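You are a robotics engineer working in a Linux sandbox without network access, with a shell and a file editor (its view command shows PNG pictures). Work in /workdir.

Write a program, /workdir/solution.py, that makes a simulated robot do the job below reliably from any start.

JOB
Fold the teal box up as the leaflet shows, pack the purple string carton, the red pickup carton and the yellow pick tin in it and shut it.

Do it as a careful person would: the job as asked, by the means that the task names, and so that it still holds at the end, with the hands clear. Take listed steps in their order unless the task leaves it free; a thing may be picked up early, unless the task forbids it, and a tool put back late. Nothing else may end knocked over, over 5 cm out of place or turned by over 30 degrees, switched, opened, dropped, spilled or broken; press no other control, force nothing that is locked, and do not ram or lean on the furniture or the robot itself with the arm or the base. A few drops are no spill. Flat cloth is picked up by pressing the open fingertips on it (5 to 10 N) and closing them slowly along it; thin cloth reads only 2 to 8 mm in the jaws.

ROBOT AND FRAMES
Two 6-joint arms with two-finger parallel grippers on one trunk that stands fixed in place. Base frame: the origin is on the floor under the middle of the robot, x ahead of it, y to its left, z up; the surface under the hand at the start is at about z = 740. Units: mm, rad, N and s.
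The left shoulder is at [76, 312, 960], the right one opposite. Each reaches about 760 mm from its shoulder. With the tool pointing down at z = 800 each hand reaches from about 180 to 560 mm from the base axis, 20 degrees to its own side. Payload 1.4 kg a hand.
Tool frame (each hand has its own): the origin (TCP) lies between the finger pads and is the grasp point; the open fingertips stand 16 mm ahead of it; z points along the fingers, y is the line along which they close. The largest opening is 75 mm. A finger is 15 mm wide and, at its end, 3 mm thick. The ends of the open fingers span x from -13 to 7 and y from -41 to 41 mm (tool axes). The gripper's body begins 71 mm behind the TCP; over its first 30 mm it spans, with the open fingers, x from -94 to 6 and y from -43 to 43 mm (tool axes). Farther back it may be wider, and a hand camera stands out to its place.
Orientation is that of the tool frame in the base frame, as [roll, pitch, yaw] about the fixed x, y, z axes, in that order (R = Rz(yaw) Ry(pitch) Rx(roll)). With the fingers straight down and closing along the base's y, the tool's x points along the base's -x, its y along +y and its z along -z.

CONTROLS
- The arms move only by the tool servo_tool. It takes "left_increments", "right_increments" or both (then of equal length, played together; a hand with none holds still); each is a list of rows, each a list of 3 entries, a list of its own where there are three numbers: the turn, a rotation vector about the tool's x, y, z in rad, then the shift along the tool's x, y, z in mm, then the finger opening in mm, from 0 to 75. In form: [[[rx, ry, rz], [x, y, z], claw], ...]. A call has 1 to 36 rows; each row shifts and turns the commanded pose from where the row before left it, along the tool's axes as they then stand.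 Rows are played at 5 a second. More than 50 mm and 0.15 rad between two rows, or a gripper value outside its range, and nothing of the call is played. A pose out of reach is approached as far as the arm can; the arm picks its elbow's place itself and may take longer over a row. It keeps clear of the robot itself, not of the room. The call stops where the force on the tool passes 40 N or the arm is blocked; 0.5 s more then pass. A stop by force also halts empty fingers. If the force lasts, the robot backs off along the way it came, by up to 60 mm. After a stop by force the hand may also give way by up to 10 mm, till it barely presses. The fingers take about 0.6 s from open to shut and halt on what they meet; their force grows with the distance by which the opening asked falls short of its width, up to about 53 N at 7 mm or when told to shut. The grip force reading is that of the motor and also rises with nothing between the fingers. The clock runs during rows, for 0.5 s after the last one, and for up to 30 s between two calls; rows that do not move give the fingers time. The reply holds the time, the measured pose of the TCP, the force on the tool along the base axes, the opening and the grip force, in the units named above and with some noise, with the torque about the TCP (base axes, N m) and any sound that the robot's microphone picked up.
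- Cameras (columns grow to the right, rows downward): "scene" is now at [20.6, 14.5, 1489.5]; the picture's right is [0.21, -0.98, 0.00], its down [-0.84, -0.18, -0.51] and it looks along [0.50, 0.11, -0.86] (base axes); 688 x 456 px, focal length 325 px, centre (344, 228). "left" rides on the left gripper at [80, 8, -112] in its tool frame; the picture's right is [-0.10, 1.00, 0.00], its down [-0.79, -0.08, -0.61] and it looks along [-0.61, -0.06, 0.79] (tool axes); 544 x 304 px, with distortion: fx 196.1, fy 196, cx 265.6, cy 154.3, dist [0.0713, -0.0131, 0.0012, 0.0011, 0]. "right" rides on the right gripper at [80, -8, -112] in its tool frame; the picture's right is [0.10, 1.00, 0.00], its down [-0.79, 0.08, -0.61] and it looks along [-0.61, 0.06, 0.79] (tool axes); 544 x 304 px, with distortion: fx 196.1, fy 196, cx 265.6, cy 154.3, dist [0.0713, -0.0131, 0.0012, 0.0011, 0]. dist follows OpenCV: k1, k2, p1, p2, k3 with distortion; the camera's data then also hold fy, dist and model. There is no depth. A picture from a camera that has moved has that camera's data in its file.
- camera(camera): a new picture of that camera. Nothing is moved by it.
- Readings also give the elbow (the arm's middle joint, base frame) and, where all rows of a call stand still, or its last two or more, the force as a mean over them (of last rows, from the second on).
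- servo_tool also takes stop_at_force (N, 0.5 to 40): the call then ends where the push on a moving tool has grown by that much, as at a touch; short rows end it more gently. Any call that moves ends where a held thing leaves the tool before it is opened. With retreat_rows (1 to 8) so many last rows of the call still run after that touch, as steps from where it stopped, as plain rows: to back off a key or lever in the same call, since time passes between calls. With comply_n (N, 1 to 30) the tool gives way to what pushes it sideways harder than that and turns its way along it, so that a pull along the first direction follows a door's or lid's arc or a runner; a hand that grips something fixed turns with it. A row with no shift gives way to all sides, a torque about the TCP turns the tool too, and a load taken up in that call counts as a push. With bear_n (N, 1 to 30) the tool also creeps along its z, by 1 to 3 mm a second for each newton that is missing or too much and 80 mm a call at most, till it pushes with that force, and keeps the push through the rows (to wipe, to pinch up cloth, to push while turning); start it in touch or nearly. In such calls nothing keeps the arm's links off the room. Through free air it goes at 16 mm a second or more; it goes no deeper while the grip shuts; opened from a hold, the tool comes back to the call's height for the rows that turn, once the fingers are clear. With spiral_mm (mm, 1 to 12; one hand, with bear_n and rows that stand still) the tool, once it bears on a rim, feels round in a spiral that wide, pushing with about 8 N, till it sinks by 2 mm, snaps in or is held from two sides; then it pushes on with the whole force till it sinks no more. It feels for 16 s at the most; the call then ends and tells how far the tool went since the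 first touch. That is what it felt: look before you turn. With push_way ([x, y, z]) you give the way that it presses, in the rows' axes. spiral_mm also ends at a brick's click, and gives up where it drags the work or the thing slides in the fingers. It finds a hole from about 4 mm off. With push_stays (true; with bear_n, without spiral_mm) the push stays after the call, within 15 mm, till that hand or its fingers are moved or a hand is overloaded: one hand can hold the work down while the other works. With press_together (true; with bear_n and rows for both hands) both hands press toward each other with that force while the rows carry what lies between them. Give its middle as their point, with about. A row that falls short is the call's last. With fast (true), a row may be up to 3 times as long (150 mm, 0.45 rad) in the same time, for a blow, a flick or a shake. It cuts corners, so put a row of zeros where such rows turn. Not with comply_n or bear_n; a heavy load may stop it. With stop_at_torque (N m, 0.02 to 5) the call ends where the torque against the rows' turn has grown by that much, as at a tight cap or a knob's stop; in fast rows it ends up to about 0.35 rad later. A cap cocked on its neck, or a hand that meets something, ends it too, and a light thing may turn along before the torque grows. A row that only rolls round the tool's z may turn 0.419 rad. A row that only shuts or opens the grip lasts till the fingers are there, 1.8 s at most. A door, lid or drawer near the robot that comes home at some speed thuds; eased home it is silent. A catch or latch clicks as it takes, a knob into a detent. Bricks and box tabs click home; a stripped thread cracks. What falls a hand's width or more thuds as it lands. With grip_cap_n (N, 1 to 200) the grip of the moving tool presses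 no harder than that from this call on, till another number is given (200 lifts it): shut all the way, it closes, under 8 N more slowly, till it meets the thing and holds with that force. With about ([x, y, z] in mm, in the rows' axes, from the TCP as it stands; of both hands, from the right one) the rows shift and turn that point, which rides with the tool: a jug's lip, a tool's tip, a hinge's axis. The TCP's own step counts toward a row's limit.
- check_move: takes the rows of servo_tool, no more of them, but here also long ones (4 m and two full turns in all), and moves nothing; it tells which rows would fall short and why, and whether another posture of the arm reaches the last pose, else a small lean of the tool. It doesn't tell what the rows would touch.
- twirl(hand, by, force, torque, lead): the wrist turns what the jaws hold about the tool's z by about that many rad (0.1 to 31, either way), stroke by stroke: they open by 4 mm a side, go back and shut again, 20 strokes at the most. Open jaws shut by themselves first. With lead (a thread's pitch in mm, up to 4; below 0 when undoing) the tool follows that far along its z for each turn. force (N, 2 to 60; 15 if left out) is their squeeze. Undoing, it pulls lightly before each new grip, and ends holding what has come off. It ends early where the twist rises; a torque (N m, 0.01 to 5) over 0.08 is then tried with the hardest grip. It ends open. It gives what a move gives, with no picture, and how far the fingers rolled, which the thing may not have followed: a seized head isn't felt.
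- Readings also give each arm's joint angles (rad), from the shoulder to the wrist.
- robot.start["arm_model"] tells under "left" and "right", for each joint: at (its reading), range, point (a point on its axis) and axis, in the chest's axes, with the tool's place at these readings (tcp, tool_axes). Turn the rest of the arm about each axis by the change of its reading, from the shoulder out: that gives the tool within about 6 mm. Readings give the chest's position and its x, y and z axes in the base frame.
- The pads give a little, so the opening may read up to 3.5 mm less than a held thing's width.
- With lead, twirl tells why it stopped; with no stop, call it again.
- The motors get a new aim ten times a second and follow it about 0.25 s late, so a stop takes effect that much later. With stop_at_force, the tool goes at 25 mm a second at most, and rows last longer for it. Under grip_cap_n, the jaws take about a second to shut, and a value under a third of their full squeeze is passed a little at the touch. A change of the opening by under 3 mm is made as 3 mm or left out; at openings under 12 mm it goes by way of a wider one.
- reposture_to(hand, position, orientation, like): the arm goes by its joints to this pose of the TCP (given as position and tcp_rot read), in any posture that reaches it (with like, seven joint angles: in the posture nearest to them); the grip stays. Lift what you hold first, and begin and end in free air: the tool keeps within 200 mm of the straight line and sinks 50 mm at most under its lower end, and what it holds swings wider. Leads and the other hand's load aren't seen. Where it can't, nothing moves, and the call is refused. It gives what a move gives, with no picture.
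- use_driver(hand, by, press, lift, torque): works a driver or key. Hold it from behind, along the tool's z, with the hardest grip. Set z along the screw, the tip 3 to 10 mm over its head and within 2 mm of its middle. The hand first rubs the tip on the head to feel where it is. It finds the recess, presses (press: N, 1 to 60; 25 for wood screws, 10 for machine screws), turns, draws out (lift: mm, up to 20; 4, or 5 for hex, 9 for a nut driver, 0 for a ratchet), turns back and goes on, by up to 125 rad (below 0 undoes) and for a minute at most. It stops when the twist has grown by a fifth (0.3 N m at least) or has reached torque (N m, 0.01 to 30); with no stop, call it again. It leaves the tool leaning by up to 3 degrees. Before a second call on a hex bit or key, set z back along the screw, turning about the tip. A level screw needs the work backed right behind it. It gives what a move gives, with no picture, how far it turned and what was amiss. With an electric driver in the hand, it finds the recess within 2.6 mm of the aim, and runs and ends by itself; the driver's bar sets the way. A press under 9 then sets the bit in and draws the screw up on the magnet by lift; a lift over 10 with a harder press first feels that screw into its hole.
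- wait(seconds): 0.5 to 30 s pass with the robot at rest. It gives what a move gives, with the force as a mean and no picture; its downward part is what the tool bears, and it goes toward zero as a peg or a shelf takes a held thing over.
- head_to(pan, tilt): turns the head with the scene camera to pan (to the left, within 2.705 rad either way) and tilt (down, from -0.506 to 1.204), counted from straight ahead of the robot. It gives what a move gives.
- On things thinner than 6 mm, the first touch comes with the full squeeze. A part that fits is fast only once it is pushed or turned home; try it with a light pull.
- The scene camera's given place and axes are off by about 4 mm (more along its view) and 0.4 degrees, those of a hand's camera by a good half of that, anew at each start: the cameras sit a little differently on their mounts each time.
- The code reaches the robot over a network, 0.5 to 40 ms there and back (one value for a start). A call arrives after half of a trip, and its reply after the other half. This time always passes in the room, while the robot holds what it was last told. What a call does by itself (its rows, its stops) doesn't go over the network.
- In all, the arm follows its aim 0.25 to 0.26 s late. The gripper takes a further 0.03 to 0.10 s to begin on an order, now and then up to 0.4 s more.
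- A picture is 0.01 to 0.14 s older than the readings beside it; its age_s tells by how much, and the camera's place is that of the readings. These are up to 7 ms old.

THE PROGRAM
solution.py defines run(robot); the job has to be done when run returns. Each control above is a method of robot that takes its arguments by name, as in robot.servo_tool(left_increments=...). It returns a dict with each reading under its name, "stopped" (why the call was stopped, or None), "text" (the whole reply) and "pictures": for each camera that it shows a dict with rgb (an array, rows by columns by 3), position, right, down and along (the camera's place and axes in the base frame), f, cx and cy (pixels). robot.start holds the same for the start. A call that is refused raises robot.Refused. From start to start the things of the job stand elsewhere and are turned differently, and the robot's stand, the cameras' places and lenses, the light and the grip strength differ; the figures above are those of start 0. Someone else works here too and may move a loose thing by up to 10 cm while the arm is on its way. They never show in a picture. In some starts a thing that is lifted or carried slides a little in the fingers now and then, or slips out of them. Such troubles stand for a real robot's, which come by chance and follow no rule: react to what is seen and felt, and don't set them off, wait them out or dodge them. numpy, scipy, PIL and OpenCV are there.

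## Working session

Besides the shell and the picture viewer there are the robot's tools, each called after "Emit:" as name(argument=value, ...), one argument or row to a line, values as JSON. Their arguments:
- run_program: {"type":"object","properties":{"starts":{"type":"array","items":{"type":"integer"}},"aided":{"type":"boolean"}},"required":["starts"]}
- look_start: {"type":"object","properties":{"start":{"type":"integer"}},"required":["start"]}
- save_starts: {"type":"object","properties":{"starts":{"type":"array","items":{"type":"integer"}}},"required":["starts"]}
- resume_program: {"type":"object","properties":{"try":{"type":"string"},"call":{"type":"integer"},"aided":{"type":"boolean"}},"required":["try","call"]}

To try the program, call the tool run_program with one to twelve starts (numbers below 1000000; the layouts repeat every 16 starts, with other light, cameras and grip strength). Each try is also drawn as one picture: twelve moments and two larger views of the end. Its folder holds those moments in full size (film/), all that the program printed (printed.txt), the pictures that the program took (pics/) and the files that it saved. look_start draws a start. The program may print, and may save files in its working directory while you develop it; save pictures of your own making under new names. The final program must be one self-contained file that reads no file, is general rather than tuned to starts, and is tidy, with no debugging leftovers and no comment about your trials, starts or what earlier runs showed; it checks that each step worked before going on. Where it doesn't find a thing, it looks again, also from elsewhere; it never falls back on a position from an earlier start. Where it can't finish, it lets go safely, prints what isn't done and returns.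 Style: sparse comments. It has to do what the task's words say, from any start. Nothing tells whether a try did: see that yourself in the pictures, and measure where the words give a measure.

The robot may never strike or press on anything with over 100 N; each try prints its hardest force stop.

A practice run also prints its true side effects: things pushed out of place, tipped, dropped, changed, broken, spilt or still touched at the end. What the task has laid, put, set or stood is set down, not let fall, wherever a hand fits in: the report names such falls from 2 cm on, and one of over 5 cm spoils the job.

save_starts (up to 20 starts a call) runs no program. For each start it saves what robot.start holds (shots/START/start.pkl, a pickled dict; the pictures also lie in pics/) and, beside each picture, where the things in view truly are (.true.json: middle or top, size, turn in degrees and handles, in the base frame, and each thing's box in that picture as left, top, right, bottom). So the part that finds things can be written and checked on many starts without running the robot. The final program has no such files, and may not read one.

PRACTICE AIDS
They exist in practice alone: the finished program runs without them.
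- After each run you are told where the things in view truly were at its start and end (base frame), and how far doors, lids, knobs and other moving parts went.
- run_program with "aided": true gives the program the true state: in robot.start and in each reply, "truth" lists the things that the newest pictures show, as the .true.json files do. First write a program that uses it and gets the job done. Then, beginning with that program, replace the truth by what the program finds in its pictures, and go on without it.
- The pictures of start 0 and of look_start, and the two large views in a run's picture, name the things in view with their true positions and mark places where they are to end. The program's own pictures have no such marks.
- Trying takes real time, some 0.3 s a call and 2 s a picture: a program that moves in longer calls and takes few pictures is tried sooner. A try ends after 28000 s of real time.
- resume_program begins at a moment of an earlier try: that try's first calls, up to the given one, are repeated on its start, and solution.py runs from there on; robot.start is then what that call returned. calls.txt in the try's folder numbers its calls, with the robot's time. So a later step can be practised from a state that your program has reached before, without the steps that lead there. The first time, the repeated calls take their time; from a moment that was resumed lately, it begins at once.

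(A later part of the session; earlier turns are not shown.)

Emit:
run_program(
  starts=[3,6,5,8,11,1],
  aided=true,
)

```text
start 3: the program ran to its end; ended at 663 s after 270 calls; force stops 1, the hardest at 40 N; side effects: order box inner is still touched; picture: runs/076_start3/film.png
truly, at the start (base frame, mm): teal box middle [361.0, -186.0, 741.0], turned 174.0 degrees; purple string carton middle [429.0, 146.0, 750.0], turned 104.0 degrees; teal box inside top [361.0, -188.0, 743.0], turned 174.0 degrees; red pickup carton middle [255.0, 42.0, 753.0], turned 66.0 degrees; yellow pick tin middle [274.0, 173.0, 749.0], turned 62.0 degrees; teal box right side middle [234.0, -173.0, 741.0], turned to 0.0 degrees (shut 90.0, open 0.0); teal box front wall middle [373.0, -68.0, 741.0], turned to -0.0 degrees (shut 90.0, open 0.0); teal box right front ear middle [246.0, -56.0, 741.0], turned to -0.0 degrees (shut 90.0, open 0.0); teal box wall top middle [377.0, -39.0, 741.0], turned to -0.0 degrees (shut 90.0, open 0.0); teal box inner wall middle [380.0, -9.0, 741.0], turned to -0.0 degrees (shut 90.0, open 0.0); teal box back wall middle [349.0, -304.0, 741.0], turned to -0.0 degrees (shut 90.0, open 0.0); teal box right back ear middle [222.0, -290.0, 741.0], turned to 0.0 degrees (shut 90.0, open 0.0); teal box left side middle [489.0, -199.0, 741.0], turned to 0.0 degrees (shut 90.0, open 0.0); teal box left front ear middle [501.0, -82.0, 741.0], turned to -0.0 degrees (shut 90.0, open 0.0); teal box left back ear middle [476.0, -316.0, 741.0], turned to 0.0 degrees (shut 90.0, open 0.0); teal box lid middle [337.0, -416.0, 741.0], turned to 0.0 degrees (shut 90.0, open 0.0)
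truly, at the end (base frame, mm): teal box middle [412.0, -280.0, 742.0], turned 180.0 degrees; purple string carton middle [429.0, 146.0, 750.0], turned 104.0 degrees; teal box inside top [412.0, -281.0, 743.0], turned 180.0 degrees; red pickup carton middle [253.0, 44.0, 753.0], turned 66.0 degrees; teal box inner wall middle [413.0, -162.0, 759.0], turned to 91.4 degrees (shut 90.0, open 0.0); teal box front wall middle [413.0, -162.0, 747.0], turned to 11.5 degrees (shut 90.0, open 0.0); teal box right front ear middle [340.0, -191.0, 769.0], turned to 90.1 degrees (shut 90.0, open 0.0); teal box wall top middle [413.0, -136.0, 756.0], turned to 77.7 degrees (shut 90.0, open 0.0); teal box left front ear middle [485.0, -192.0, 768.0], turned to 90.1 degrees (shut 90.0, open 0.0); teal box right side middle [310.0, -279.0, 768.0], turned to 87.9 degrees (shut 90.0, open 0.0); teal box left side middle [514.0, -280.0, 768.0], turned to 89.8 degrees (shut 90.0, open 0.0); teal box right back ear middle [338.0, -369.0, 769.0], turned to 85.8 degrees (shut 90.0, open 0.0); teal box left back ear middle [484.0, -370.0, 768.0], turned to 86.3 degrees (shut 90.0, open 0.0); teal box back wall middle [411.0, -398.0, 742.0], turned to -0.0 degrees (shut 90.0, open 0.0); teal box right lid wing middle [293.0, -514.0, 742.0], turned to 1.0 degrees (shut 90.0, open 0.0); box leaflet middle [676.0, -189.0, 873.0], turned -90.0 degrees
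truly, parts that move: teal box right side turns from 90 (shut) to 0 (open) degrees: 0 at the start, -5 to 146.9 on the way, 87.9 at the end; teal box front wall turns from 90 (shut) to 0 (open) degrees: -0 at the start, -2.4 to 90.6 on the way, 11.5 at the end; teal box right front ear turns from 90 (shut) to 0 (open) degrees: -0 at the start, -25.8 to 149.4 on the way, 90.1 at the end; teal box wall top turns from 90 (shut) to 0 (open) degrees: -0 at the start, -1.5 to 97.5 on the way, 77.7 at the end; teal box inner wall turns from 90 (shut) to 0 (open) degrees: -0 at the start, -0 to 109.8 on the way, 91.4 at the end; teal box back wall turns from 90 (shut) to 0 (open) degrees: -0 at the start, -1.3 to 5.6 on the way, -0 at the end; teal box right back ear turns from 90 (shut) to 0 (open) degrees: 0 at the start, -26.1 to 148.6 on the way, 85.8 at the end; teal box left side turns from 90 (shut) to 0 (open) degrees: 0 at the start, 0 to 150 on the way, 89.8 at the end
gave up at lock the front wall the left hand has missed the card

start 6: the program ran to its end; ended at 698 s after 276 calls; force stops 1, the hardest at 40 N; side effects: order box front is still touched; order box inner is still touched; picture: runs/076_start6/film.png
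truly, at the start (base frame, mm): teal box middle [343.0, -217.0, 741.0], turned -172.0 degrees; purple string carton middle [590.0, 100.0, 750.0], turned -137.0 degrees; teal box inside top [343.0, -219.0, 743.0], turned -172.0 degrees; red pickup carton middle [430.0, 142.0, 753.0], turned 91.0 degrees; yellow pick tin middle [475.0, 29.0, 749.0], turned 32.0 degrees; caddy middle [400.0, 340.0, 756.0], turned -90.0 degrees; teal box front wall middle [327.0, -100.0, 741.0], turned to -0.0 degrees (shut 90.0, open 0.0); teal box wall top middle [323.0, -70.0, 741.0], turned to -0.0 degrees (shut 90.0, open 0.0); teal box right front ear middle [200.0, -118.0, 741.0], turned to -0.0 degrees (shut 90.0, open 0.0); teal box right side middle [216.0, -234.0, 741.0], turned to 0.0 degrees (shut 90.0, open 0.0); teal box inner wall middle [319.0, -41.0, 741.0], turned to -0.0 degrees (shut 90.0, open 0.0); teal box left front ear middle [454.0, -84.0, 741.0], turned to -0.0 degrees (shut 90.0, open 0.0); teal box left side middle [470.0, -200.0, 741.0], turned to 0.0 degrees (shut 90.0, open 0.0); teal box back wall middle [358.0, -335.0, 741.0], turned to -0.0 degrees (shut 90.0, open 0.0); teal box right back ear middle [231.0, -351.0, 741.0], turned to 0.0 degrees (shut 90.0, open 0.0); teal box left back ear middle [485.0, -317.0, 741.0], turned to 0.0 degrees (shut 90.0, open 0.0)
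truly, at the end (base frame, mm): teal box middle [429.0, -115.0, 742.0], turned 125.0 degrees; purple string carton middle [590.0, 100.0, 750.0], turned -137.0 degrees; teal box inside top [427.0, -116.0, 743.0], turned 125.0 degrees; red pickup carton middle [430.0, 142.0, 753.0], turned 91.0 degrees; yellow pick tin middle [484.0, 42.0, 749.0], turned 33.0 degrees; teal box inner wall middle [499.0, -66.0, 770.0], turned to 98.7 degrees (shut 90.0, open 0.0); teal box front wall middle [504.0, -63.0, 768.0], turned to 89.6 degrees (shut 90.0, open 0.0); teal box right front ear middle [459.0, -5.0, 769.0], turned to 89.6 degrees (shut 90.0, open 0.0); teal box wall top middle [501.0, -65.0, 795.0], turned to 81.8 degrees (shut 90.0, open 0.0); teal box left front ear middle [543.0, -124.0, 769.0], turned to 89.6 degrees (shut 90.0, open 0.0); teal box right side middle [370.0, -32.0, 768.0], turned to 88.9 degrees (shut 90.0, open 0.0); teal box left side middle [487.0, -199.0, 769.0], turned to 88.9 degrees (shut 90.0, open 0.0); teal box lid flap middle [218.0, -262.0, 925.0], turned to -1.3 degrees (shut 90.0, open 0.0); teal box right back ear middle [314.0, -107.0, 769.0], turned to 87.2 degrees (shut 90.0, open 0.0); teal box right lid wing middle [205.0, -128.0, 844.0], turned to 0.9 degrees (shut 90.0, open 0.0); teal box back wall middle [336.0, -180.0, 758.0], turned to 37.5 degrees (shut 90.0, open 0.0)
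truly, parts that move: teal box front wall turns from 90 (shut) to 0 (open) degrees: -0 at the start, -2.8 to 90.6 on the way, 89.6 at the end; teal box wall top turns from 90 (shut) to 0 (open) degrees: -0 at the start, -0 to 98 on the way, 81.8 at the end; teal box right front ear turns from 90 (shut) to 0 (open) degrees: -0 at the start, -27.5 to 148.9 on the way, 89.6 at the end; teal box right side turns from 90 (shut) to 0 (open) degrees: 0 at the start, -5 to 147.4 on the way, 88.9 at the end; teal box inner wall turns from 90 (shut) to 0 (open) degrees: -0 at the start, -0 to 109.1 on the way, 98.7 at the end; teal box left front ear turns from 90 (shut) to 0 (open) degrees: -0 at the start, -35.2 to 151.2 on the way, 89.6 at the end; teal box left side turns from 90 (shut) to 0 (open) degrees: 0 at the start, 0 to 149.8 on the way, 88.9 at the end; teal box back wall turns from 90 (shut) to 0 (open) degrees: -0 at the start, -1.1 to 90.5 on the way, 37.5 at the end
gave up at fold the near wing in a pose was out of reach

start 5: the program ran to its end; ended at 358 s after 179 calls; force stops 0; side effects: none; picture: runs/076_start5/film.png
truly, at the start (base frame, mm): teal box middle [392.0, -227.0, 741.0], turned -180.0 degrees; purple string carton middle [423.0, 123.0, 750.0], turned -4.0 degrees; teal box inside top [392.0, -229.0, 743.0], turned -180.0 degrees; red pickup carton middle [362.0, 28.0, 753.0], turned 9.0 degrees; yellow pick tin middle [598.0, 86.0, 749.0], turned -66.0 degrees; teal box front wall middle [392.0, -109.0, 741.0], turned to -0.0 degrees (shut 90.0, open 0.0); teal box wall top middle [392.0, -79.0, 741.0], turned to -0.0 degrees (shut 90.0, open 0.0); teal box right side middle [264.0, -227.0, 741.0],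 turned to 0.0 degrees (shut 90.0, open 0.0); teal box right front ear middle [264.0, -110.0, 741.0], turned to -0.0 degrees (shut 90.0, open 0.0); teal box inner wall middle [392.0, -49.0, 741.0], turned to -0.0 degrees (shut 90.0, open 0.0); teal box left side middle [520.0, -227.0, 741.0], turned to 0.0 degrees (shut 90.0, open 0.0); teal box left front ear middle [520.0, -109.0, 741.0], turned to -0.0 degrees (shut 90.0, open 0.0); teal box back wall middle [392.0, -345.0, 741.0], turned to -0.0 degrees (shut 90.0, open 0.0); teal box right back ear middle [264.0, -345.0, 741.0], turned to 0.0 degrees (shut 90.0, open 0.0); teal box left back ear middle [520.0, -344.0, 741.0], turned to 0.0 degrees (shut 90.0, open 0.0); caddy middle [450.0, 290.0, 756.0], turned -90.0 degrees
truly, at the end (base frame, mm): teal box middle [382.0, -284.0, 742.0], turned -178.0 degrees; purple string carton middle [423.0, 123.0, 750.0], turned -4.0 degrees; teal box inside top [382.0, -285.0, 743.0], turned -178.0 degrees; red pickup carton middle [362.0, 28.0, 753.0], turned 9.0 degrees; teal box right side middle [254.0, -288.0, 742.0], turned to -0.8 degrees (shut 90.0, open 0.0); teal box right back ear middle [258.0, -405.0, 742.0], turned to 0.0 degrees (shut 90.0, open 0.0); teal box inner wall middle [376.0, -106.0, 742.0], turned to -0.0 degrees (shut 90.0, open 0.0); teal box wall top middle [377.0, -135.0, 742.0], turned to -0.0 degrees (shut 90.0, open 0.0); teal box front wall middle [378.0, -165.0, 742.0], turned to 0.0 degrees (shut 90.0, open 0.0); teal box right front ear middle [250.0, -170.0, 742.0], turned to 0.9 degrees (shut 90.0, open 0.0); teal box back wall middle [386.0, -402.0, 742.0], turned to -0.1 degrees (shut 90.0, open 0.0); teal box right lid wing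 middle [272.0, -522.0, 742.0], turned to 0.0 degrees (shut 90.0, open 0.0); teal box left front ear middle [506.0, -162.0, 742.0], turned to 0.0 degrees (shut 90.0, open 0.0); teal box lid middle [390.0, -515.0, 742.0], turned to 0.1 degrees (shut 90.0, open 0.0); teal box left side middle [510.0, -279.0, 742.0], turned to 0.0 degrees (shut 90.0, open 0.0); teal box left back ear middle [514.0, -397.0, 742.0], turned to 0.1 degrees (shut 90.0, open 0.0)
truly, parts that move: teal box front wall turns from 90 (shut) to 0 (open) degrees: -0 at the start, -0 to 0.1 on the way, 0 at the end; teal box wall top turns from 90 (shut) to 0 (open) degrees: -0 at the start, -0 to -0 on the way, -0 at the end; teal box right side turns from 90 (shut) to 0 (open) degrees: 0 at the start, -0.8 to 0 on the way, -0.8 at the end; teal box right front ear turns from 90 (shut) to 0 (open) degrees: -0 at the start, -0 to 1 on the way, 0.9 at the end; teal box inner wall turns from 90 (shut) to 0 (open) degrees: -0 at the start, -0 to -0 on the way, -0 at the end; teal box left side turns from 90 (shut) to 0 (open) degrees: 0 at the start, -0.1 to 0 on the way, 0 at the end; teal box left front ear turns from 90 (shut) to 0 (open) degrees: -0 at the start, -0 to 0.7 on the way, 0 at the end; teal box back wall turns from 90 (shut) to 0 (open) degrees: -0 at the start, -0.1 to -0 on the way, -0.1 at the end
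gave up at take hold of the blank the blank does not tip

start 8: the program ran to its end; ended at 978 s after 411 calls; force stops 1, the hardest at 40 N; side effects: none; picture: runs/076_start8/film.png
truly, at the start (base frame, mm): teal box middle [491.0, -193.0, 741.0], turned -165.0 degrees; purple string carton middle [517.0, 121.0, 750.0], turned -96.0 degrees; teal box inside top [492.0, -195.0, 743.0], turned -165.0 degrees; red pickup carton middle [403.0, 125.0, 753.0], turned -91.0 degrees; yellow pick tin middle [664.0, 6.0, 749.0], turned 178.0 degrees; teal box right side middle [368.0, -227.0, 741.0], turned to 0.0 degrees (shut 90.0, open 0.0); teal box right front ear middle [337.0, -114.0, 741.0], turned to -0.0 degrees (shut 90.0, open 0.0); teal box right back ear middle [399.0, -341.0, 741.0], turned to 0.0 degrees (shut 90.0, open 0.0); teal box inner wall middle [444.0, -22.0, 741.0], turned to -0.0 degrees (shut 90.0, open 0.0); teal box front wall middle [460.0, -79.0, 741.0], turned to -0.0 degrees (shut 90.0, open 0.0); teal box wall top middle [452.0, -50.0, 741.0], turned to -0.0 degrees (shut 90.0, open 0.0); teal box back wall middle [523.0, -307.0, 741.0], turned to -0.0 degrees (shut 90.0, open 0.0); teal box right lid wing middle [440.0, -451.0, 741.0], turned to 0.0 degrees (shut 90.0, open 0.0); teal box left side middle [615.0, -159.0, 741.0], turned to 0.0 degrees (shut 90.0, open 0.0); teal box left front ear middle [583.0, -46.0, 741.0], turned to -0.0 degrees (shut 90.0, open 0.0); teal box lid middle [553.0, -416.0, 741.0], turned to 0.0 degrees (shut 90.0, open 0.0)
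truly, at the end (base frame, mm): teal box middle [425.0, -106.0, 741.0], turned 174.0 degrees; purple string carton middle [416.0, -157.0, 753.0], turned -6.0 degrees; teal box inside top [425.0, -107.0, 743.0], turned 174.0 degrees; red pickup carton middle [464.0, -84.0, 756.0], turned -6.0 degrees; yellow pick tin middle [386.0, -80.0, 752.0], turned 174.0 degrees; teal box lid flap middle [417.0, -189.0, 972.0], turned to -8.5 degrees (shut 90.0, open 0.0); teal box right lid wing middle [320.0, -180.0, 864.0], turned to 89.8 degrees (shut 90.0, open 0.0); teal box lid middle [414.0, -211.0, 866.0], turned to 54.5 degrees (shut 90.0, open 0.0); teal box back wall middle [414.0, -214.0, 762.0], turned to 49.2 degrees (shut 90.0, open 0.0); teal box left lid wing middle [513.0, -200.0, 864.0], turned to 90.2 degrees (shut 90.0, open 0.0); caddy middle [550.0, 340.0, 756.0], turned -90.0 degrees
truly, parts that move: teal box right side turns from 90 (shut) to 0 (open) degrees: 0 at the start, -4.7 to 145.2 on the way, 89.6 at the end; teal box right front ear turns from 90 (shut) to 0 (open) degrees: -0 at the start, -21 to 149.3 on the way, 89.6 at the end; teal box right back ear turns from 90 (shut) to 0 (open) degrees: 0 at the start, -21.3 to 147.6 on the way, 86.8 at the end; teal box inner wall turns from 90 (shut) to 0 (open) degrees: -0 at the start, -0 to 109.5 on the way, 92.2 at the end; teal box front wall turns from 90 (shut) to 0 (open) degrees: -0 at the start, -1.9 to 90.6 on the way, 89.5 at the end; teal box wall top turns from 90 (shut) to 0 (open) degrees: -0 at the start, -0 to 97.9 on the way, 87.1 at the end; teal box back wall turns from 90 (shut) to 0 (open) degrees: -0 at the start, -1.5 to 90.5 on the way, 49.2 at the end; teal box right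 lid wing turns from 90 (shut) to 0 (open) degrees: 0 at the start, 0 to 152.5 on the way, 89.8 at the end

start 11: the program ran to its end; ended at 729 s after 288 calls; force stops 1, the hardest at 40 N; side effects: none; picture: runs/076_start11/film.png
truly, at the start (base frame, mm): teal box middle [463.0, -275.0, 741.0], turned 178.0 degrees; purple string carton middle [480.0, 65.0, 750.0], turned 57.0 degrees; teal box inside top [463.0, -277.0, 743.0], turned 178.0 degrees; red pickup carton middle [326.0, 52.0, 753.0], turned 90.0 degrees; yellow pick tin middle [589.0, -2.0, 749.0], turned 166.0 degrees; teal box right side middle [335.0, -270.0, 741.0], turned to 0.0 degrees (shut 90.0, open 0.0); teal box right front ear middle [340.0, -152.0, 741.0], turned to -0.0 degrees (shut 90.0, open 0.0); caddy middle [450.0, 290.0, 756.0], turned -90.0 degrees; teal box right back ear middle [330.0, -387.0, 741.0], turned to 0.0 degrees (shut 90.0, open 0.0); teal box front wall middle [468.0, -157.0, 741.0], turned to -0.0 degrees (shut 90.0, open 0.0); teal box wall top middle [469.0, -127.0, 741.0], turned to -0.0 degrees (shut 90.0, open 0.0); teal box inner wall middle [470.0, -98.0, 741.0], turned to -0.0 degrees (shut 90.0, open 0.0); teal box back wall middle [458.0, -393.0, 741.0], turned to -0.0 degrees (shut 90.0, open 0.0); teal box right lid wing middle [335.0, -505.0, 741.0], turned to 0.0 degrees (shut 90.0, open 0.0); teal box left side middle [591.0, -280.0, 741.0], turned to 0.0 degrees (shut 90.0, open 0.0); teal box left front ear middle [595.0, -163.0, 741.0], turned to -0.0 degrees (shut 90.0, open 0.0)
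truly, at the end (base frame, mm): teal box middle [344.0, -257.0, 742.0], turned 172.0 degrees; purple string carton middle [480.0, 65.0, 750.0], turned 57.0 degrees; teal box inside top [344.0, -258.0, 743.0], turned 172.0 degrees; red pickup carton middle [326.0, 52.0, 753.0], turned 90.0 degrees; yellow pick tin middle [589.0, -2.0, 749.0], turned 166.0 degrees; teal box right lid wing middle [197.0, -474.0, 742.0], turned to 0.3 degrees (shut 90.0, open 0.0); teal box lid middle [314.0, -486.0, 741.0], turned to 0.1 degrees (shut 90.0, open 0.0); teal box lid flap middle [300.0, -594.0, 742.0], turned to 0.0 degrees (shut 90.0, open 0.0); teal box right back ear middle [261.0, -336.0, 768.0], turned to 87.1 degrees (shut 90.0, open 0.0); teal box back wall middle [329.0, -374.0, 742.0], turned to -0.1 degrees (shut 90.0, open 0.0); teal box left lid wing middle [430.0, -505.0, 742.0], turned to 0.9 degrees (shut 90.0, open 0.0); teal box left back ear middle [404.0, -356.0, 768.0], turned to 84.7 degrees (shut 90.0, open 0.0); teal box right side middle [244.0, -243.0, 768.0], turned to 89.6 degrees (shut 90.0, open 0.0); teal box left side middle [445.0, -270.0, 768.0], turned to 90.0 degrees (shut 90.0, open 0.0); caddy middle [450.0, 290.0, 756.0], turned -90.0 degrees; teal box wall top middle [356.0, -169.0, 796.0], turned to 70.0 degrees (shut 90.0, open 0.0)
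truly, parts that move: teal box right side turns from 90 (shut) to 0 (open) degrees: 0 at the start, -5.6 to 147.7 on the way, 89.6 at the end; teal box right front ear turns from 90 (shut) to 0 (open) degrees: -0 at the start, -27.8 to 148.9 on the way, 89.6 at the end; teal box right back ear turns from 90 (shut) to 0 (open) degrees: 0 at the start, -27.8 to 150.3 on the way, 87.1 at the end; teal box front wall turns from 90 (shut) to 0 (open) degrees: -0 at the start, -4.6 to 90.6 on the way, 89.7 at the end; teal box wall top turns from 90 (shut) to 0 (open) degrees: -0 at the start, -0 to 97.9 on the way, 70 at the end; teal box inner wall turns from 90 (shut) to 0 (open) degrees: -0 at the start, -0 to 110 on the way, 107.8 at the end; teal box back wall turns from 90 (shut) to 0 (open) degrees: -0 at the start, -2.4 to 1.6 on the way, -0.1 at the end; teal box right lid wing turns from 90 (shut) to 0 (open) degrees: 0 at the start, 0 to 0.4 on the way, 0.3 at the end
gave up at lock the front wall the tabs have not clicked home

start 1: the program ran to its end; ended at 891 s after 371 calls; force stops 2, the hardest at 46 N; side effects: none; picture: runs/076_start1/film.png
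truly, at the start (base frame, mm): teal box middle [424.0, -125.0, 741.0], turned -177.0 degrees; purple string carton middle [483.0, 184.0, 750.0], turned -95.0 degrees; teal box inside top [424.0, -127.0, 743.0], turned -177.0 degrees; red pickup carton middle [396.0, 186.0, 753.0], turned -102.0 degrees; yellow pick tin middle [656.0, 148.0, 749.0], turned -2.0 degrees; teal box right side middle [296.0, -132.0, 741.0], turned to -0.0 degrees (shut 90.0, open 0.0); teal box right front ear middle [290.0, -14.0, 741.0], turned to -0.0 degrees (shut 90.0, open 0.0); teal box right back ear middle [302.0, -249.0, 741.0], turned to 0.0 degrees (shut 90.0, open 0.0); teal box front wall middle [418.0, -7.0, 741.0], turned to -0.0 degrees (shut 90.0, open 0.0); teal box wall top middle [416.0, 23.0, 741.0], turned to -0.0 degrees (shut 90.0, open 0.0); teal box inner wall middle [415.0, 52.0, 741.0], turned to -0.0 degrees (shut 90.0, open 0.0); teal box back wall middle [430.0, -243.0, 741.0], turned to -0.0 degrees (shut 90.0, open 0.0); caddy middle [500.0, 440.0, 756.0], turned -90.0 degrees; teal box right lid wing middle [318.0, -366.0, 741.0], turned to 0.0 degrees (shut 90.0, open 0.0); teal box left side middle [552.0, -118.0, 741.0], turned to 0.0 degrees (shut 90.0, open 0.0); teal box left front ear middle [546.0, -1.0, 741.0], turned to -0.0 degrees (shut 90.0, open 0.0)
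truly, at the end (base frame, mm): teal box middle [414.0, -120.0, 741.0], turned 160.0 degrees; purple string carton middle [393.0, -170.0, 753.0], turned -20.0 degrees; teal box inside top [414.0, -122.0, 743.0], turned 160.0 degrees; red pickup carton middle [453.0, -109.0, 756.0], turned -20.0 degrees; yellow pick tin middle [723.0, 96.0, 749.0], turned 6.0 degrees; teal box lid flap middle [313.0, -405.0, 842.0], turned to 67.7 degrees (shut 90.0, open 0.0); teal box wall top middle [444.0, -37.0, 795.0], turned to 87.4 degrees (shut 90.0, open 0.0); teal box front wall middle [445.0, -34.0, 768.0], turned to 89.5 degrees (shut 90.0, open 0.0); box leaflet middle [772.0, -150.0, 873.0], turned -93.0 degrees; teal box inner wall middle [443.0, -41.0, 769.0], turned to 91.8 degrees (shut 90.0, open 0.0); teal box right lid wing middle [250.0, -293.0, 806.0], turned to 90.5 degrees (shut 90.0, open 0.0); teal box lid middle [339.0, -331.0, 786.0], turned to 12.5 degrees (shut 90.0, open 0.0); teal box left lid wing middle [432.0, -358.0, 806.0], turned to 91.2 degrees (shut 90.0, open 0.0); teal box left side middle [510.0, -155.0, 768.0], turned to 90.0 degrees (shut 90.0, open 0.0); caddy middle [500.0, 440.0, 756.0], turned -90.0 degrees; teal box back wall middle [375.0, -231.0, 747.0], turned to 10.9 degrees (shut 90.0, open 0.0)
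truly, parts that move: teal box right side turns from 90 (shut) to 0 (open) degrees: -0 at the start, -4 to 146.9 on the way, 89.8 at the end; teal box right front ear turns from 90 (shut) to 0 (open) degrees: -0 at the start, -25.7 to 148.8 on the way, 89.6 at the end; teal box right back ear turns from 90 (shut) to 0 (open) degrees: 0 at the start, -26.1 to 149.7 on the way, 87.3 at the end; teal box front wall turns from 90 (shut) to 0 (open) degrees: -0 at the start, -3.3 to 90.6 on the way, 89.5 at the end; teal box wall top turns from 90 (shut) to 0 (open) degrees: -0 at the start, -0 to 97.7 on the way, 87.4 at the end; teal box inner wall turns from 90 (shut) to 0 (open) degrees: -0 at the start, -0 to 108.6 on the way, 91.8 at the end; teal box back wall turns from 90 (shut) to 0 (open) degrees: -0 at the start, -0.8 to 90.5 on the way, 10.9 at the end; teal box right lid wing turns from 90 (shut) to 0 (open) degrees: 0 at the start, 0 to 152.5 on the way, 90.5 at the end
gave up at pack the yellow pick tin a pose is out of reach of the left arm
```

```bash
cd /workdir; for d in $(ls -d runs/* | tail -6); do echo == $d; grep -E "SETBACK|GAVE|END|Traceback|Error" $d/log.txt | cut -c1-260; grep STEP $d/log.txt | tail -1; done
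```

```text
== runs/076_start1
  SETBACK Setback('a pose was out of reach') ['fold_ear', 'bend', 'begin', 'go', 'go', 'play'] T[[ 392. -224.  741.] 0 tilt 0] fs=89 ns=86 ffe=-18 nfe=87 fbe=-18 nbe=-12 wt=13 iw=36
  SETBACK Setback('a pose was out of reach') ['fold_ear', 'bend', 'go', 'go', 'play'] T[[ 392. -224.  742.] 0 tilt 0] fs=87 ns=86 ffe=-16 nfe=87 fbe=-18 nbe=-12 wt=10 iw=38
  SETBACK Setback('a pose was out of reach') ['fold_ear', 'bend', 'go', 'go', 'play'] T[[ 391. -224.  742.] 0 tilt 0] fs=86 ns=86 ffe=12 nfe=87 fbe=-18 nbe=-12 wt=8 iw=39
  SETBACK Setback('stopped in row 8 (left hand): the force on the tool passed its limit at 46 N (the readings are from after the stop); the commanded pose is now the measured one') ['fold_front_wall', 'go', 'go', 'play'] T[[ 390. -232.  743.] -1 tilt 1] fs=87 
  SETBACK Setback('stopped in row 11 (left hand): the force on the tool passed its limit at 40 N (the readings are from after the stop); the commanded pose is now the measured one') ['fold_front_wall', 'hold_blank', 'take_hold_again', 'begin', 'go', 'go', 'pla
  SETBACK Setback('the yellow pick tin is not in the jaws') ['pack', 'require'] T[[ 414. -120.  741.] -20 tilt 0] fs=90 ns=90 ffe=90 nfe=90 fbe=87 nbe=87 fw=90 wt=87 iw=92 bw=11 lid=12 flap=68 fwg=91 nwg=90
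  SETBACK Setback('a pose is out of reach of the left arm') ['pack', 'begin', 'go', 'go'] T[[ 414. -120.  741.] -20 tilt 0] fs=90 ns=90 ffe=90 nfe=90 fbe=87 nbe=87 fw=90 wt=87 iw=92 bw=11 lid=12 flap=68 fwg=91 nwg=90
  SETBACK Setback('a pose is out of reach of the left arm') ['pack', 'begin', 'go', 'go'] T[[ 414. -120.  741.] -20 tilt 0] fs=90 ns=90 ffe=90 nfe=90 fbe=87 nbe=87 fw=90 wt=87 iw=92 bw=11 lid=12 flap=68 fwg=91 nwg=90
  SETBACK Setback('a pose is out of reach of the left arm') ['pack', 'begin', 'go', 'go'] T[[ 414. -120.  741.] -20 tilt 0] fs=90 ns=90 ffe=90 nfe=90 fbe=87 nbe=87 fw=90 wt=87 iw=92 bw=11 lid=12 flap=68 fwg=91 nwg=90
GAVE UP a pose is out of reach of the left arm
STEP 24 pack the yellow pick tin | call 337 clock 833.3 real 1518
== runs/076_start11
  SETBACK Setback('a pose was out of reach') ['fold_ear', 'bend', 'begin', 'go', 'go', 'play'] T[[ 386. -230.  742.] 0 tilt 0] fs=89 ns=87 ffe=-17 nfe=87 fbe=-17 nbe=-13 wt=12 iw=36
  SETBACK Setback('a pose was out of reach') ['fold_ear', 'bend', 'go', 'go', 'play'] T[[ 386. -230.  741.] 0 tilt 0] fs=82 ns=87 ffe=8 nfe=87 fbe=-17 nbe=-13 wt=9 iw=38
  SETBACK Setback('stopped in row 13 (left hand): the force on the tool passed its limit at 40 N (the readings are from after the stop); the commanded pose is now the measured one') ['fold_front_wall', 'go', 'go', 'play'] T[[ 354. -259.  741.] -6 tilt 0] fs=87
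  SETBACK Setback('the tabs have not clicked home') ['lock_front_wall', 'require'] T[[ 344. -259.  741.] -6 tilt 0] fs=90 ns=90 ffe=90 nfe=90 fbe=85 nbe=88 fw=90 wt=70 iw=108
  SETBACK Setback('the tabs have not clicked home') ['lock_front_wall', 'require'] T[[ 344. -260.  742.] -7 tilt 0] fs=90 ns=90 ffe=90 nfe=90 fbe=85 nbe=87 fw=90 wt=70 iw=108
  SETBACK Setback('the tabs have not clicked home') ['lock_front_wall', 'require'] T[[ 343. -260.  742.] -7 tilt 0] fs=90 ns=90 ffe=90 nfe=90 fbe=85 nbe=87 fw=90 wt=70 iw=108
  SETBACK Setback('the tabs have not clicked home') ['lock_front_wall', 'require'] T[[ 344. -257.  742.] -8 tilt 0] fs=90 ns=90 ffe=90 nfe=90 fbe=85 nbe=87 fw=90 wt=70 iw=108
GAVE UP the tabs have not clicked home
STEP 15 lock the front wall | call 240 clock 589.0 real 1091
== runs/076_start3
  SETBACK Setback('a pose was out of reach') ['fold_ear', 'bend', 'begin', 'go', 'go', 'play'] T[[ 390. -234.  741.] 0 tilt 0] fs=89 ns=87 ffe=-18 nfe=87 fbe=-18 nbe=-12 wt=9 iw=39
  SETBACK Setback('a pose was out of reach') ['fold_ear', 'bend', 'go', 'go', 'play'] T[[ 390. -234.  742.] 0 tilt 0] fs=85 ns=87 ffe=12 nfe=87 fbe=-18 nbe=-12 wt=6 iw=39
  SETBACK Setback('stopped in row 10 (left hand): the force on the tool passed its limit at 40 N (the readings are from after the stop); the commanded pose is now the measured one') ['fold_front_wall', 'go', 'go', 'play'] T[[ 391. -236.  742.] 0 tilt 0] fs=87 
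  SETBACK Setback('the tabs have not clicked home') ['lock_front_wall', 'require'] T[[ 388. -237.  742.] 1 tilt 0] fs=90 ns=90 ffe=90 nfe=90 fbe=87 nbe=87 fw=90 wt=70 iw=108
  SETBACK Setback('the tabs have not clicked home') ['lock_front_wall', 'require'] T[[ 388. -235.  741.] 0 tilt 0] fs=90 ns=88 ffe=88 nfe=88 fbe=87 nbe=86 fw=52 wt=50 iw=64
  SETBACK Setback('the left hand has missed the card') ['lock_front_wall', 'hold_wall', 'check_grip', 'require'] T[[ 403. -260.  741.] 0 tilt 0] fs=91 ns=91 ffe=88 nfe=88 fbe=87 nbe=86 fw=36 wt=60 iw=65
  SETBACK Setback('the left hand has missed the card') ['lock_front_wall', 'hold_wall', 'check_grip', 'require'] T[[ 412. -280.  742.] 0 tilt 0] fs=90 ns=88 ffe=90 nfe=90 fbe=86 nbe=86 fw=12 wt=78 iw=91
GAVE UP the left hand has missed the card
STEP 15 lock the front wall | call 239 clock 574.5 real 1057
== runs/076_start5
  SETBACK Setback('a pose was out of reach') ['lay_out', 'go', 'go', 'play'] T[[ 394. -274.  742.] -4 tilt 0] 
  SETBACK Setback('the blank does not tip') ['take_hold', 'require'] T[[ 382. -284.  742.] 2 tilt 0] 
  SETBACK Setback('the blank does not tip') ['take_hold', 'require'] T[[ 382. -284.  742.] 2 tilt 0] 
  SETBACK Setback('the blank does not tip') ['take_hold', 'require'] T[[ 381. -282.  742.] 2 tilt 0] 
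  SETBACK Setback('the blank does not tip') ['take_hold', 'require'] T[[ 382. -284.  742.] 2 tilt 0] 
GAVE UP the blank does not tip
STEP 5 take hold of the blank | call 101 clock 215.0 real 293
== runs/076_start6
  SETBACK Setback('a pose was out of reach') ['fold_ear', 'bend', 'go', 'go', 'play'] T[[ 385. -229.  742.] -1 tilt 0] fs=81 ns=86 ffe=10 nfe=87 fbe=-17 nbe=-11 wt=5 iw=6
  SETBACK Setback('stopped in row 10 (left hand): the force on the tool passed its limit at 40 N (the readings are from after the stop); the commanded pose is now the measured one') ['fold_front_wall', 'go', 'go', 'play'] T[[ 372. -227.  742.] 10 tilt 1] fs=86
  SETBACK Setback('a pose was out of reach') ['fold_wing', 'bend', 'begin', 'travel', 'go', 'go', 'play'] T[[ 429. -115.  742.] -55 tilt 0] fs=89 ns=89 ffe=90 nfe=90 fbe=87 nbe=87 fw=90 wt=82 iw=99 bw=38 lid=14 fwg=91
GAVE UP a pose was out of reach
STEP 19 fold the near wing in | call 264 clock 671.2 real 1192
== runs/076_start8
  SETBACK Setback('a pose was out of reach') ['fold_ear', 'bend', 'go', 'go', 'play'] T[[ 393. -221.  742.] 0 tilt 0] fs=88 ns=86 ffe=-15 nfe=87 fbe=-16 nbe=-9 wt=13 iw=35
  SETBACK Setback('a pose was out of reach') ['fold_ear', 'bend', 'go', 'go', 'play'] T[[ 392. -221.  742.] 0 tilt 0] fs=88 ns=86 ffe=13 nfe=87 fbe=-16 nbe=-9 wt=10 iw=38
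  SETBACK Setback('the right hand has missed the card') ['fold_ear', 'bend', 'check_grip', 'require'] T[[ 390. -225.  742.] -3 tilt 0] fs=86 ns=72 ffe=88 nfe=87 fbe=87 nbe=-6 wt=6 iw=41
  SETBACK Setback('the right hand has missed the card') ['fold_ear', 'bend', 'check_grip', 'require'] T[[ 391. -225.  742.] -3 tilt 0] fs=86 ns=78 ffe=88 nfe=87 fbe=87 nbe=-5 wt=6 iw=41
  SETBACK Setback('stopped in row 12 (left hand): the force on the tool passed its limit at 40 N (the readings are from after the stop); the commanded pose is now the measured one') ['fold_front_wall', 'go', 'go', 'play'] T[[ 392. -225.  742.] -3 tilt 0] fs=86
  SETBACK Setback('the purple string carton has slipped out') ['pack', 'require'] T[[ 434. -111.  741.] -23 tilt 0] fs=90 ns=90 ffe=90 nfe=90 fbe=87 nbe=86 fw=90 wt=88 iw=91 bw=12 lid=11 flap=68 fwg=91 nwg=90
END 26 | call 411 clock 978.3 T[[ 425. -106.  741.] -6 tilt 0] fs=90 ns=90 ffe=90 nfe=90 fbe=88 nbe=87 fw=90 wt=87 iw=92 bw=49 lid=54 flap=-8 fwg=90 nwg=90
STEP 25 shut the lid | call 383 clock 920.5 real 1641
```

```bash
cd /workdir; grep -h "!" runs/076*/log.txt | grep -v "left the tool" | cut -c1-330 | sort | uniq -c | sort -rn | head -30; echo; sed -n '/STEP 11/,/STEP 12/p' runs/076_start3/log.txt | cut -c1-250
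```

```text
      5       ! ['the left forearm leant on something, up to 5 N']
      3       ! ['heard: click, click']
      2       ! ['the left forearm leant on something, up to 4 N']
      2       ! ['stopped in row 10 (left hand): the force on the tool passed its limit at 40 N (the readings are from after the stop); the commanded pose is now the measured one']
      1       ! ['the left forearm leant on something, up to 6 N']
      1       ! ['stopped in row 8 (left hand): the force on the tool passed its limit at 46 N (the readings are from after the stop); the commanded pose is now the measured one']
      1       ! ['stopped in row 13 (left hand): the force on the tool passed its limit at 40 N (the readings are from after the stop); the commanded pose is now the measured one']
      1       ! ['stopped in row 12 (left hand): the force on the tool passed its limit at 40 N (the readings are from after the stop); the commanded pose is now the measured one']
      1       ! ['stopped in row 11 (left hand): the force on the tool passed its limit at 40 N (the readings are from after the stop); the commanded pose is now the measured one']
      1       ! ['right hand out of reach, approached as far as the arm can: row 3 (row 3: the arm would meet the other arm; short by 7.0 mm and 0.0 rad)']
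      1       ! ['right hand out of reach, approached as far as the arm can: row 3 (row 3: the arm would meet the other arm; short by 22.0 mm and 0.0 rad)']
      1       ! ['right hand out of reach, approached as far as the arm can: row 3 (row 3: the arm would meet the other arm; short by 18.0 mm and 0.0 rad)']
      1       ! ['right hand out of reach, approached as far as the arm can: row 1 (row 1: the arm would meet the other arm; short by 8.0 mm and 0.0 rad)']
      1       ! ['right hand out of reach, approached as far as the arm can: row 1 (row 1: the arm would meet the other arm; short by 8.0 mm and 0.0 rad)', 'the left forearm leant on something, up to 7 N']
      1       ! ['right hand out of reach, approached as far as the arm can: row 1 (row 1: the arm would meet the other arm; short by 8.0 mm and 0.0 rad)', 'the left forearm leant on something, up to 4 N']
      1       ! ['right hand out of reach, approached as far as the arm can: row 1 (row 1: the arm would meet the other arm; short by 3.0 mm and 0.087 rad)']
      1       ! ['right hand out of reach, approached as far as the arm can: row 1 (row 1: the arm would meet the other arm; short by 18.0 mm and 0.0 rad)', 'the left forearm leant on something, up to 5 N']
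      1       ! ['right hand out of reach, approached as far as the arm can: row 1 (row 1: the arm would meet the other arm; short by 12.0 mm and 0.0 rad)', 'the left forearm leant on something, up to 4 N']
      1       ! ['right hand out of reach, approached as far as the arm can: row 1 (row 1: the arm would meet the other arm; short by 11.0 mm and 0.0 rad)', 'the left forearm leant on something, up to 5 N']
      1       ! ["right hand out of reach, approached as far as the arm can: row 35 (row 35: the arm would meet the robot's body; short by 8.0 mm and 0.07 rad)"]
      1       ! ["right hand out of reach, approached as far as the arm can: row 1 (row 1: the arm would meet the robot's body; short by 7.0 mm and 0.052 rad)"]
      1       ! ["right hand out of reach, approached as far as the arm can: row 1 (row 1: the arm would meet the robot's body; short by 4.0 mm and 0.0 rad)"]
      1       ! ["right hand out of reach, approached as far as the arm can: row 1 (row 1: the arm would meet the robot's body; short by 16.0 mm and 0.0 rad)"]
      1       ! ["right hand out of reach, approached as far as the arm can: row 1 (row 1: the arm would meet the robot's body; short by 10.0 mm and 0.087 rad)"]

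STEP 11 fold the far front ear in | call 136 clock 346.8 real 587
  spot [ 392. -230.    0.] -> [ 392. -230.    0.] 2.3s
    359 arrange l [ -9.6 175.5  25.6] err [  7.3 -12.5  26.1] F [-0.3  1.9  7.6] w 2.5
  look #44 359s trust 0.88 [ 390.6 -230.2   -0. ] roll -0  | T[[ 390. -234.  741.] 0 tilt 0] fs=89 ns=87 ffe=-18 nfe=87 fbe=-18 nbe=-12 wt=9 iw=39
  choose arrange worth 0.08 room 0.10
      ! ['right hand out of reach, approached as far as the arm can: row 3 (row 3: the arm would meet the other arm; short by 7.0 mm and 0.0 rad)']
    366 begin r [119.8 127.6  54.6] err [0. 0. 0.] F [11.3  3.6 -0.3] w 55.5
  SETBACK Setback('a pose was out of reach') ['fold_ear', 'bend', 'begin', 'go', 'go', 'play'] T[[ 390. -234.  741.] 0 tilt 0] fs=89 ns=87 ffe=-18 nfe=87 fbe=-18 nbe=-12 wt=9 iw=39
  RECOVER
    367 let_go r [119.3 128.1  54. ] err [-0.5  0.5 -1.6] F [ 1.3 -0.9  0.7] w 75.0
    368 let_go r [119.1 127.1 101.6] err [-2.8 -0.3 -9.1] F [-6.  -2.1 -2.2] w 75.0
    374 recover l [-10.2 175.9  23.1] err [  6.1 -13.1  24. ] F [ 0.7  1.6 11.6] w 2.8
  look #45 374s trust 0.89 [ 390.5 -230.    -0.1] roll -0  | T[[ 390. -234.  741.] 0 tilt 0] fs=89 ns=87 ffe=-18 nfe=87 fbe=-18 nbe=-12 wt=8 iw=39
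  spot [ 392. -230.    0.] -> None 0.6s
    376 arrange l [-10.3 175.8  22.7] err [  7.4 -13.5  25.8] F [ 0.1  2.1 12.5] w 2.8
  choose arrange worth 0.11 room 0.14
    383 begin r [116.7 126.4  39.6] err [ 0.7 -0.9 -1.8] F [1.2 0.7 1.7] w 55.2
      ! ['right hand out of reach, approached as far as the arm can: row 1 (row 1: the arm would meet the other arm; short by 8.0 mm and 0.0 rad)']
    384 bend r [ 97.9 126.2  38.2] err [0. 0. 0.] F [ 3.8  1.5 -0.9] w 1.9
  SETBACK Setback('a pose was out of reach') ['fold_ear', 'bend', 'go', 'go', 'play'] T[[ 390. -234.  742.] 0 tilt 0] fs=85 ns=87 ffe=12 nfe=87 fbe=-18 nbe=-12 wt=6 iw=39
  RECOVER
    385 let_go r [ 99.7 126.6  37. ] err [ 1.7  0.3 -2.2] F [ 1.   1.5 -0.1] w 23.9
    386 let_go r [106.2 125.9  89. ] err [ 3.9 -0.9 -5. ] F [ 7.4  3.7 -1.4] w 23.9
    393 recover l [-11.  175.7  20.6] err [  6.3 -13.8  24.3] F [-0.1  2.9 17.5] w 2.5
  look #46 393s trust 0.77 [ 390.7 -230.6   -0.1] roll -0  | T[[ 390. -234.  742.] 0 tilt 0] fs=85 ns=87 ffe=2 nfe=87 fbe=-18 nbe=-12 wt=4 iw=42
  spot [ 392. -230.    0.] -> None 0.2s
    395 arrange l [-11.4 176.2  20.5] err [  7.3 -13.6  26. ] F [-1.4  3.5 18.5] w 2.2
  choose arrange worth 0.14 room 0.17
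    401 begin r [121.6 128.5  45.4] err [5.3 1.1 4.1] F [ 0.6 -0.3  0.7] w 55.2
    402 bend r [ 96.3 127.8  37.8] err [ 1.2 -0.5 -4.7] F [ 4.7  0.6 -0.9] w 2.2
    409 bend r [84.7 54.7 39. ] err [ 1.5  2.  -4.1] F [ 2.4  0.7 -1.3] w 1.9
    419 bend r [68.2 88.1 83.9] err [ 3.1 -0.1 -5.2] F [-0.3  0.5 -0.5] w 40.0
  look #47 419s trust 0.82 [ 391.1 -231.2   -0.2] roll -0 ffe=88 | T[[ 390. -235.  742.] 0 tilt 0] fs=88 ns=87 ffe=88 nfe=87 fbe=-18 nbe=-12 wt=2 iw=44
STEP 12 fold the far back ear in | call 164 clock 418.6 real 730
```

```bash
cd /workdir; sed -n '/STEP 14/,/STEP 16/p' runs/076_start3/log.txt | grep -v "left the tool" | cut -c1-200 | head -70
```

```text
STEP 14 fold the front wall | call 182 clock 469.3 real 881
  spot [ 392. -230.    0.] -> None 1.0s
    472 arrange l [-12.  175.1  20.3] err [  7.6 -13.6  26.2] F [-3.3  4.1 18. ] w 2.2
  choose arrange worth 0.10 room 0.10
    476 begin r [ 29.9 -41.7   8.5] err [ 7.6 -1.7 -1.5] F [ 1.6 -0.5  1. ] w 0.0
    478 fold_front_wall r [ 27.  -42.3   1.9] err [21.2  6.4 25.3] F [ 0.3 -0.6 14.2] w 0.0
      ! ['stopped in row 10 (left hand): the force on the tool passed its limit at 40 N (the readings are from after the stop); the commanded pose is now the measured one']
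    481 fold_front_wall l [ -8.5 181.9  10.9] err [0. 0. 0.] F [ 4.8 -1.5 -2.1] w 17.4
  SETBACK Setback('stopped in row 10 (left hand): the force on the tool passed its limit at 40 N (the readings are from after the stop); the commanded pose is now the measured one') ['fold_front_wall'
  RECOVER
    482 let_go r [ 27.7 -37.    7.3] err [1.7 3.4 1.3] F [0.6 0.  0.8] w 22.0
    483 let_go r [ 25.2 -53.8  54.7] err [-0.2  1.4 -4.4] F [-0.1  0.7 -2.9] w 22.0
    487 let_go l [ -6.3 176.1  18.3] err [ 1.3 -5.6  6.8] F [2.5 0.  1.9] w 39.1
    488 let_go l [ -6.6 221.4  40. ] err [-0.9 -3.4 -5.9] F [ 3.5 -3.3 -4.2] w 39.4
  look #53 492s trust 0.78 [ 391.9 -234.    -0.3] roll -0  | T[[ 391. -239.  741.] 0 tilt 0] fs=87 ns=86 ffe=88 nfe=87 fbe=87 nbe=87 iw=19
    493 let_go l [-148.5  745.2  252.4] err [-4.1 -6.4  3. ] F [-1.1 -0.6 -2.1] w 22.0
    494 let_go l [-166.2  729.3  299.5] err [-4.9 -5.2  0.7] F [ 1.6 -1.9 -2.6] w 22.0
  look #54 494s trust 0.86 [ 391.9 -234.5   -0.3] roll -0 iw=5 | T[[ 391. -239.  741.] 0 tilt 0] fs=87 ns=86 ffe=88 nfe=87 fbe=87 nbe=87 iw=19
    499 begin r [ 23.7 -42.7   9.8] err [ 1.5 -2.5 -0.1] F [-2.3 -0.3  1.3] w 0.0
    501 take_hold_again r [ 20.3 -45.3   2. ] err [14.8  3.5 25.3] F [-0.8  1.2 14.2] w 0.0
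    508 begin l [ -4.  170.7  19.9] err [5.8 2.1 0.9] F [ 2.3  0.5 -0.7] w 40.0
    510 take_hold_again l [ -9.6 165.3  18.7] err [ 0.1 -7.4  4.8] F [-1.3  0.4  0.5] w 2.2
    512 take_hold_again r [ 20.8 -41.5  92.8] err [-1.2 -1.2 -7.1] F [ 0.4 -0.2 -2.2] w 0.0
  look #55 515s trust 0.86 [ 392.2 -234.8   -0.4] roll -0  | T[[ 391. -239.  741.] 0 tilt 0] fs=87 ns=86 ffe=87 nfe=87 fbe=87 nbe=87 fw=2 wt=7 iw=39
  spot [ 392. -230.    0.] -> None 0.6s
    517 arrange l [-12.  165.1  15.2] err [  6.2 -14.7  24.2] F [-3.5  4.7  8.1] w 2.2
  choose arrange worth 0.11 room 0.11
    521 begin r [ 23.5 -42.3   7.6] err [ 1.4 -2.  -2.3] F [-3.9 -1.1  1.9] w 0.0
    523 fold_front_wall r [ 21.8 -44.8   1.9] err [16.3  4.1 25.3] F [-1.2  0.1 14. ] w 0.0
    526 fold_front_wall l [  1.9 138.7  10. ] err [ 3.4 10.1 -8.5] F [-1.2  6.7  2.6] w 17.4
    528 fold_front_wall l [  2.  138.2  14.1] err [3.8 1.1 9. ] F [-0.5  4.8  4.8] w 3.4
    531 fold_front_wall l [  1.6 145.2   2.2] err [ 20.1 -18.7  35.8] F [-2.1  8.5 10.6] w 2.5
    539 fold_front_wall l [  1.2 117.4  51.9] err [  3.5  30.2 -25.2] F [ 0.5  7.1 -2.1] w 2.2
    542 fold_front_wall l [  1.7 126.1  30.4] err [ 1.5 -2.1 -8.1] F [ 1.6 -2.5 -0.7] w 75.0
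    543 fold_front_wall l [  4.6 111.5  38.4] err [ 4.3 -2.3 -2.5] F [ 4.9 -2.1 -0.2] w 75.0
    543 fold_front_wall r [ 20.5 -42.6   2. ] err [17.1 -5.6 25.7] F [ 1.4 -1.4 14.5] w 0.0
    547 fold_front_wall l [-0.6 68.7 73.6] err [ 12.5  20.2 -30. ] F [-1.8 10.1  0.4] w 75.0
    548 fold_front_wall l [-1.8 76.  59.5] err [ 10.2  19.4 -26.7] F [0.5 6.5 0.3] w 44.3
    550 fold_front_wall l [-2.8 70.7 52.2] err [12.8 15.8 -4.2] F [-1.6  8.1  4.5] w 44.3
    551 fold_front_wall l [-3.1 70.9 40.7] err [17.3  6.  17.4] F [-0.7  8.5  6.5] w 41.5
    552 fold_front_wall l [-3.6 71.9 36.4] err [19.8 -1.2 33.1] F [-1.   7.4  9.6] w 36.6
    555 fold_front_wall l [-3.5 73.6 29.7] err [19.4 -3.3 32.3] F [ 2.2  1.1 10. ] w 31.3
    557 fold_front_wall l [-3.3 75.9 27. ] err [19.4 -5.  34.6] F [ 3.4 -0.1 11.2] w 25.1
    559 fold_front_wall l [-3.2 78.9 25.7] err [17.  -5.3 32.7] F [-0.3  4.8  8.1] w 18.9
    560 fold_front_wall l [-2.8 78.2 22.3] err [ 12.4 -13.9  29.3] F [-1.8  4.1  5. ] w 22.3
    562 fold_front_wall l [-5.6 76.1  7.7] err [ 11.6 -17.   27.4] F [ 1.4 -1.6  7. ] w 25.4
    563 fold_front_wall l [-7.1 74.8  2.1] err [ 10.5 -16.6  28.7] F [-1.7  4.5  6.1] w 30.4
    565 fold_front_wall l [-5.7 74.3  5.5] err [-0.7 -1.2 -2.4] F [ 3.4 -4.  -0.4] w 30.1
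    566 fold_front_wall l [-5.8 78.3  5.6] err [-0.8 -1.3 -3.1] F [-2.5  3.  -0.5] w 23.2
    568 fold_front_wall l [-5.8 82.   6. ] err [-0.9 -1.5 -2.4] F [ 2.2 -3.9  1. ] w 15.8
    569 fold_front_wall l [-6.  88.8  6. ] err [-1.   2.5 -2.6] F [ 1.8 -4.   0.5] w 9.0
    570 fold_front_wall l [-5.5 85.6  7.1] err [-0.5 -0.5 -2.2] F [ 5.  -9.3  0. ] w 30.1
    572 fold_front_wall l [-7.3 87.3 72.3] err [-2.3  0.9 -7.1] F [ 1.2 -1.1 -2.2] w 30.1
    572 fold_front_wall r [ 21.5 -39.   93.6] err [-0.4  1.  -6.4] F [-1.7 -0.6 -3.3] w 0.0
  look #56 574s trust 0.87 [ 389.8 -233.5    0.5] roll -0 fw=90 | T[[ 389. -238.  741.] 1 tilt 0] fs=90 ns=90 ffe=90 nfe=90 fbe=87 nbe=87 fw=90 wt=70 iw=108
STEP 15 lock the front wall | call 239 clock 574.5 real 1057
  choose lock_front_wall worth 0.19 room 0.20
    581 begin l [-12.5  65.3  57.1] err [-2.5 -2.4 -1. ] F [-2.   0.5  1.5] w 0.0
    586 lock_front_wall l [-16.3  65.   47. ] err [ 16.5 -41.9  89.2] F [-1.4  2.1 15.1] w 0.0
    590 lock_front_wall l [-12.1  66.   79.9] err [-2.  -1.7 -4.5] F [ 2.4 -2.5 -2.2] w 0.0
  look #57 596s trust 0.83 [ 389.3 -232.9    0.5] roll -0 fw=84 | T[[ 388. -237.  742.] 1 tilt 0] fs=90 ns=90 ffe=90 nfe=90 fbe=87 nbe=87 fw=90 wt=70 iw=108
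  SETBACK Setback('the tabs have not clicked home') ['lock_front_wall', 'require'] T[[ 388. -237.  742.] 1 tilt 0] fs=90 ns=90 ffe=90 nfe=90 fbe=87 nbe=87 fw=90 wt=70 iw=108
  RECOVER
  look #58 596s trust 0.83 [ 389.3 -231.9    0.4] roll -0  | T[[ 388. -237.  742.] 1 tilt 0] fs=90 ns=90 ffe=90 nfe=90 fbe=87 nbe=87 fw=90 wt=70 iw=108
    604 begin l [-11.9  84.9  10.2] err [-1.9 -3.   2.5] F [ 1.3 -1.   1.2] w 34.1
    606 hold_wall l [-12.3  86.5   9.7] err [-2.3 -1.6  1.8] F [-0.9  3.3  0.6] w 8.4
    607 let_go l [-13.9  86.1   8.7] err [-1.5 -0.4 -1.9] F [-1.1  3.2 -0.2] w 30.4
    608 let_go l [-29.3  87.3  59.9] err [-1.   0.4 -6.3] F [-1.   2.6 -3.9] w 30.4
  look #59 614s trust 0.76 [ 389.5 -230.7   -0.2] roll -0  | T[[ 389. -235.  742.] 0 tilt 0] fs=90 ns=88 ffe=90 nfe=88 fbe=87 nbe=86 fw=90 wt=70 iw=108
  choose lock_front_wall worth 0.16 room 0.20
```

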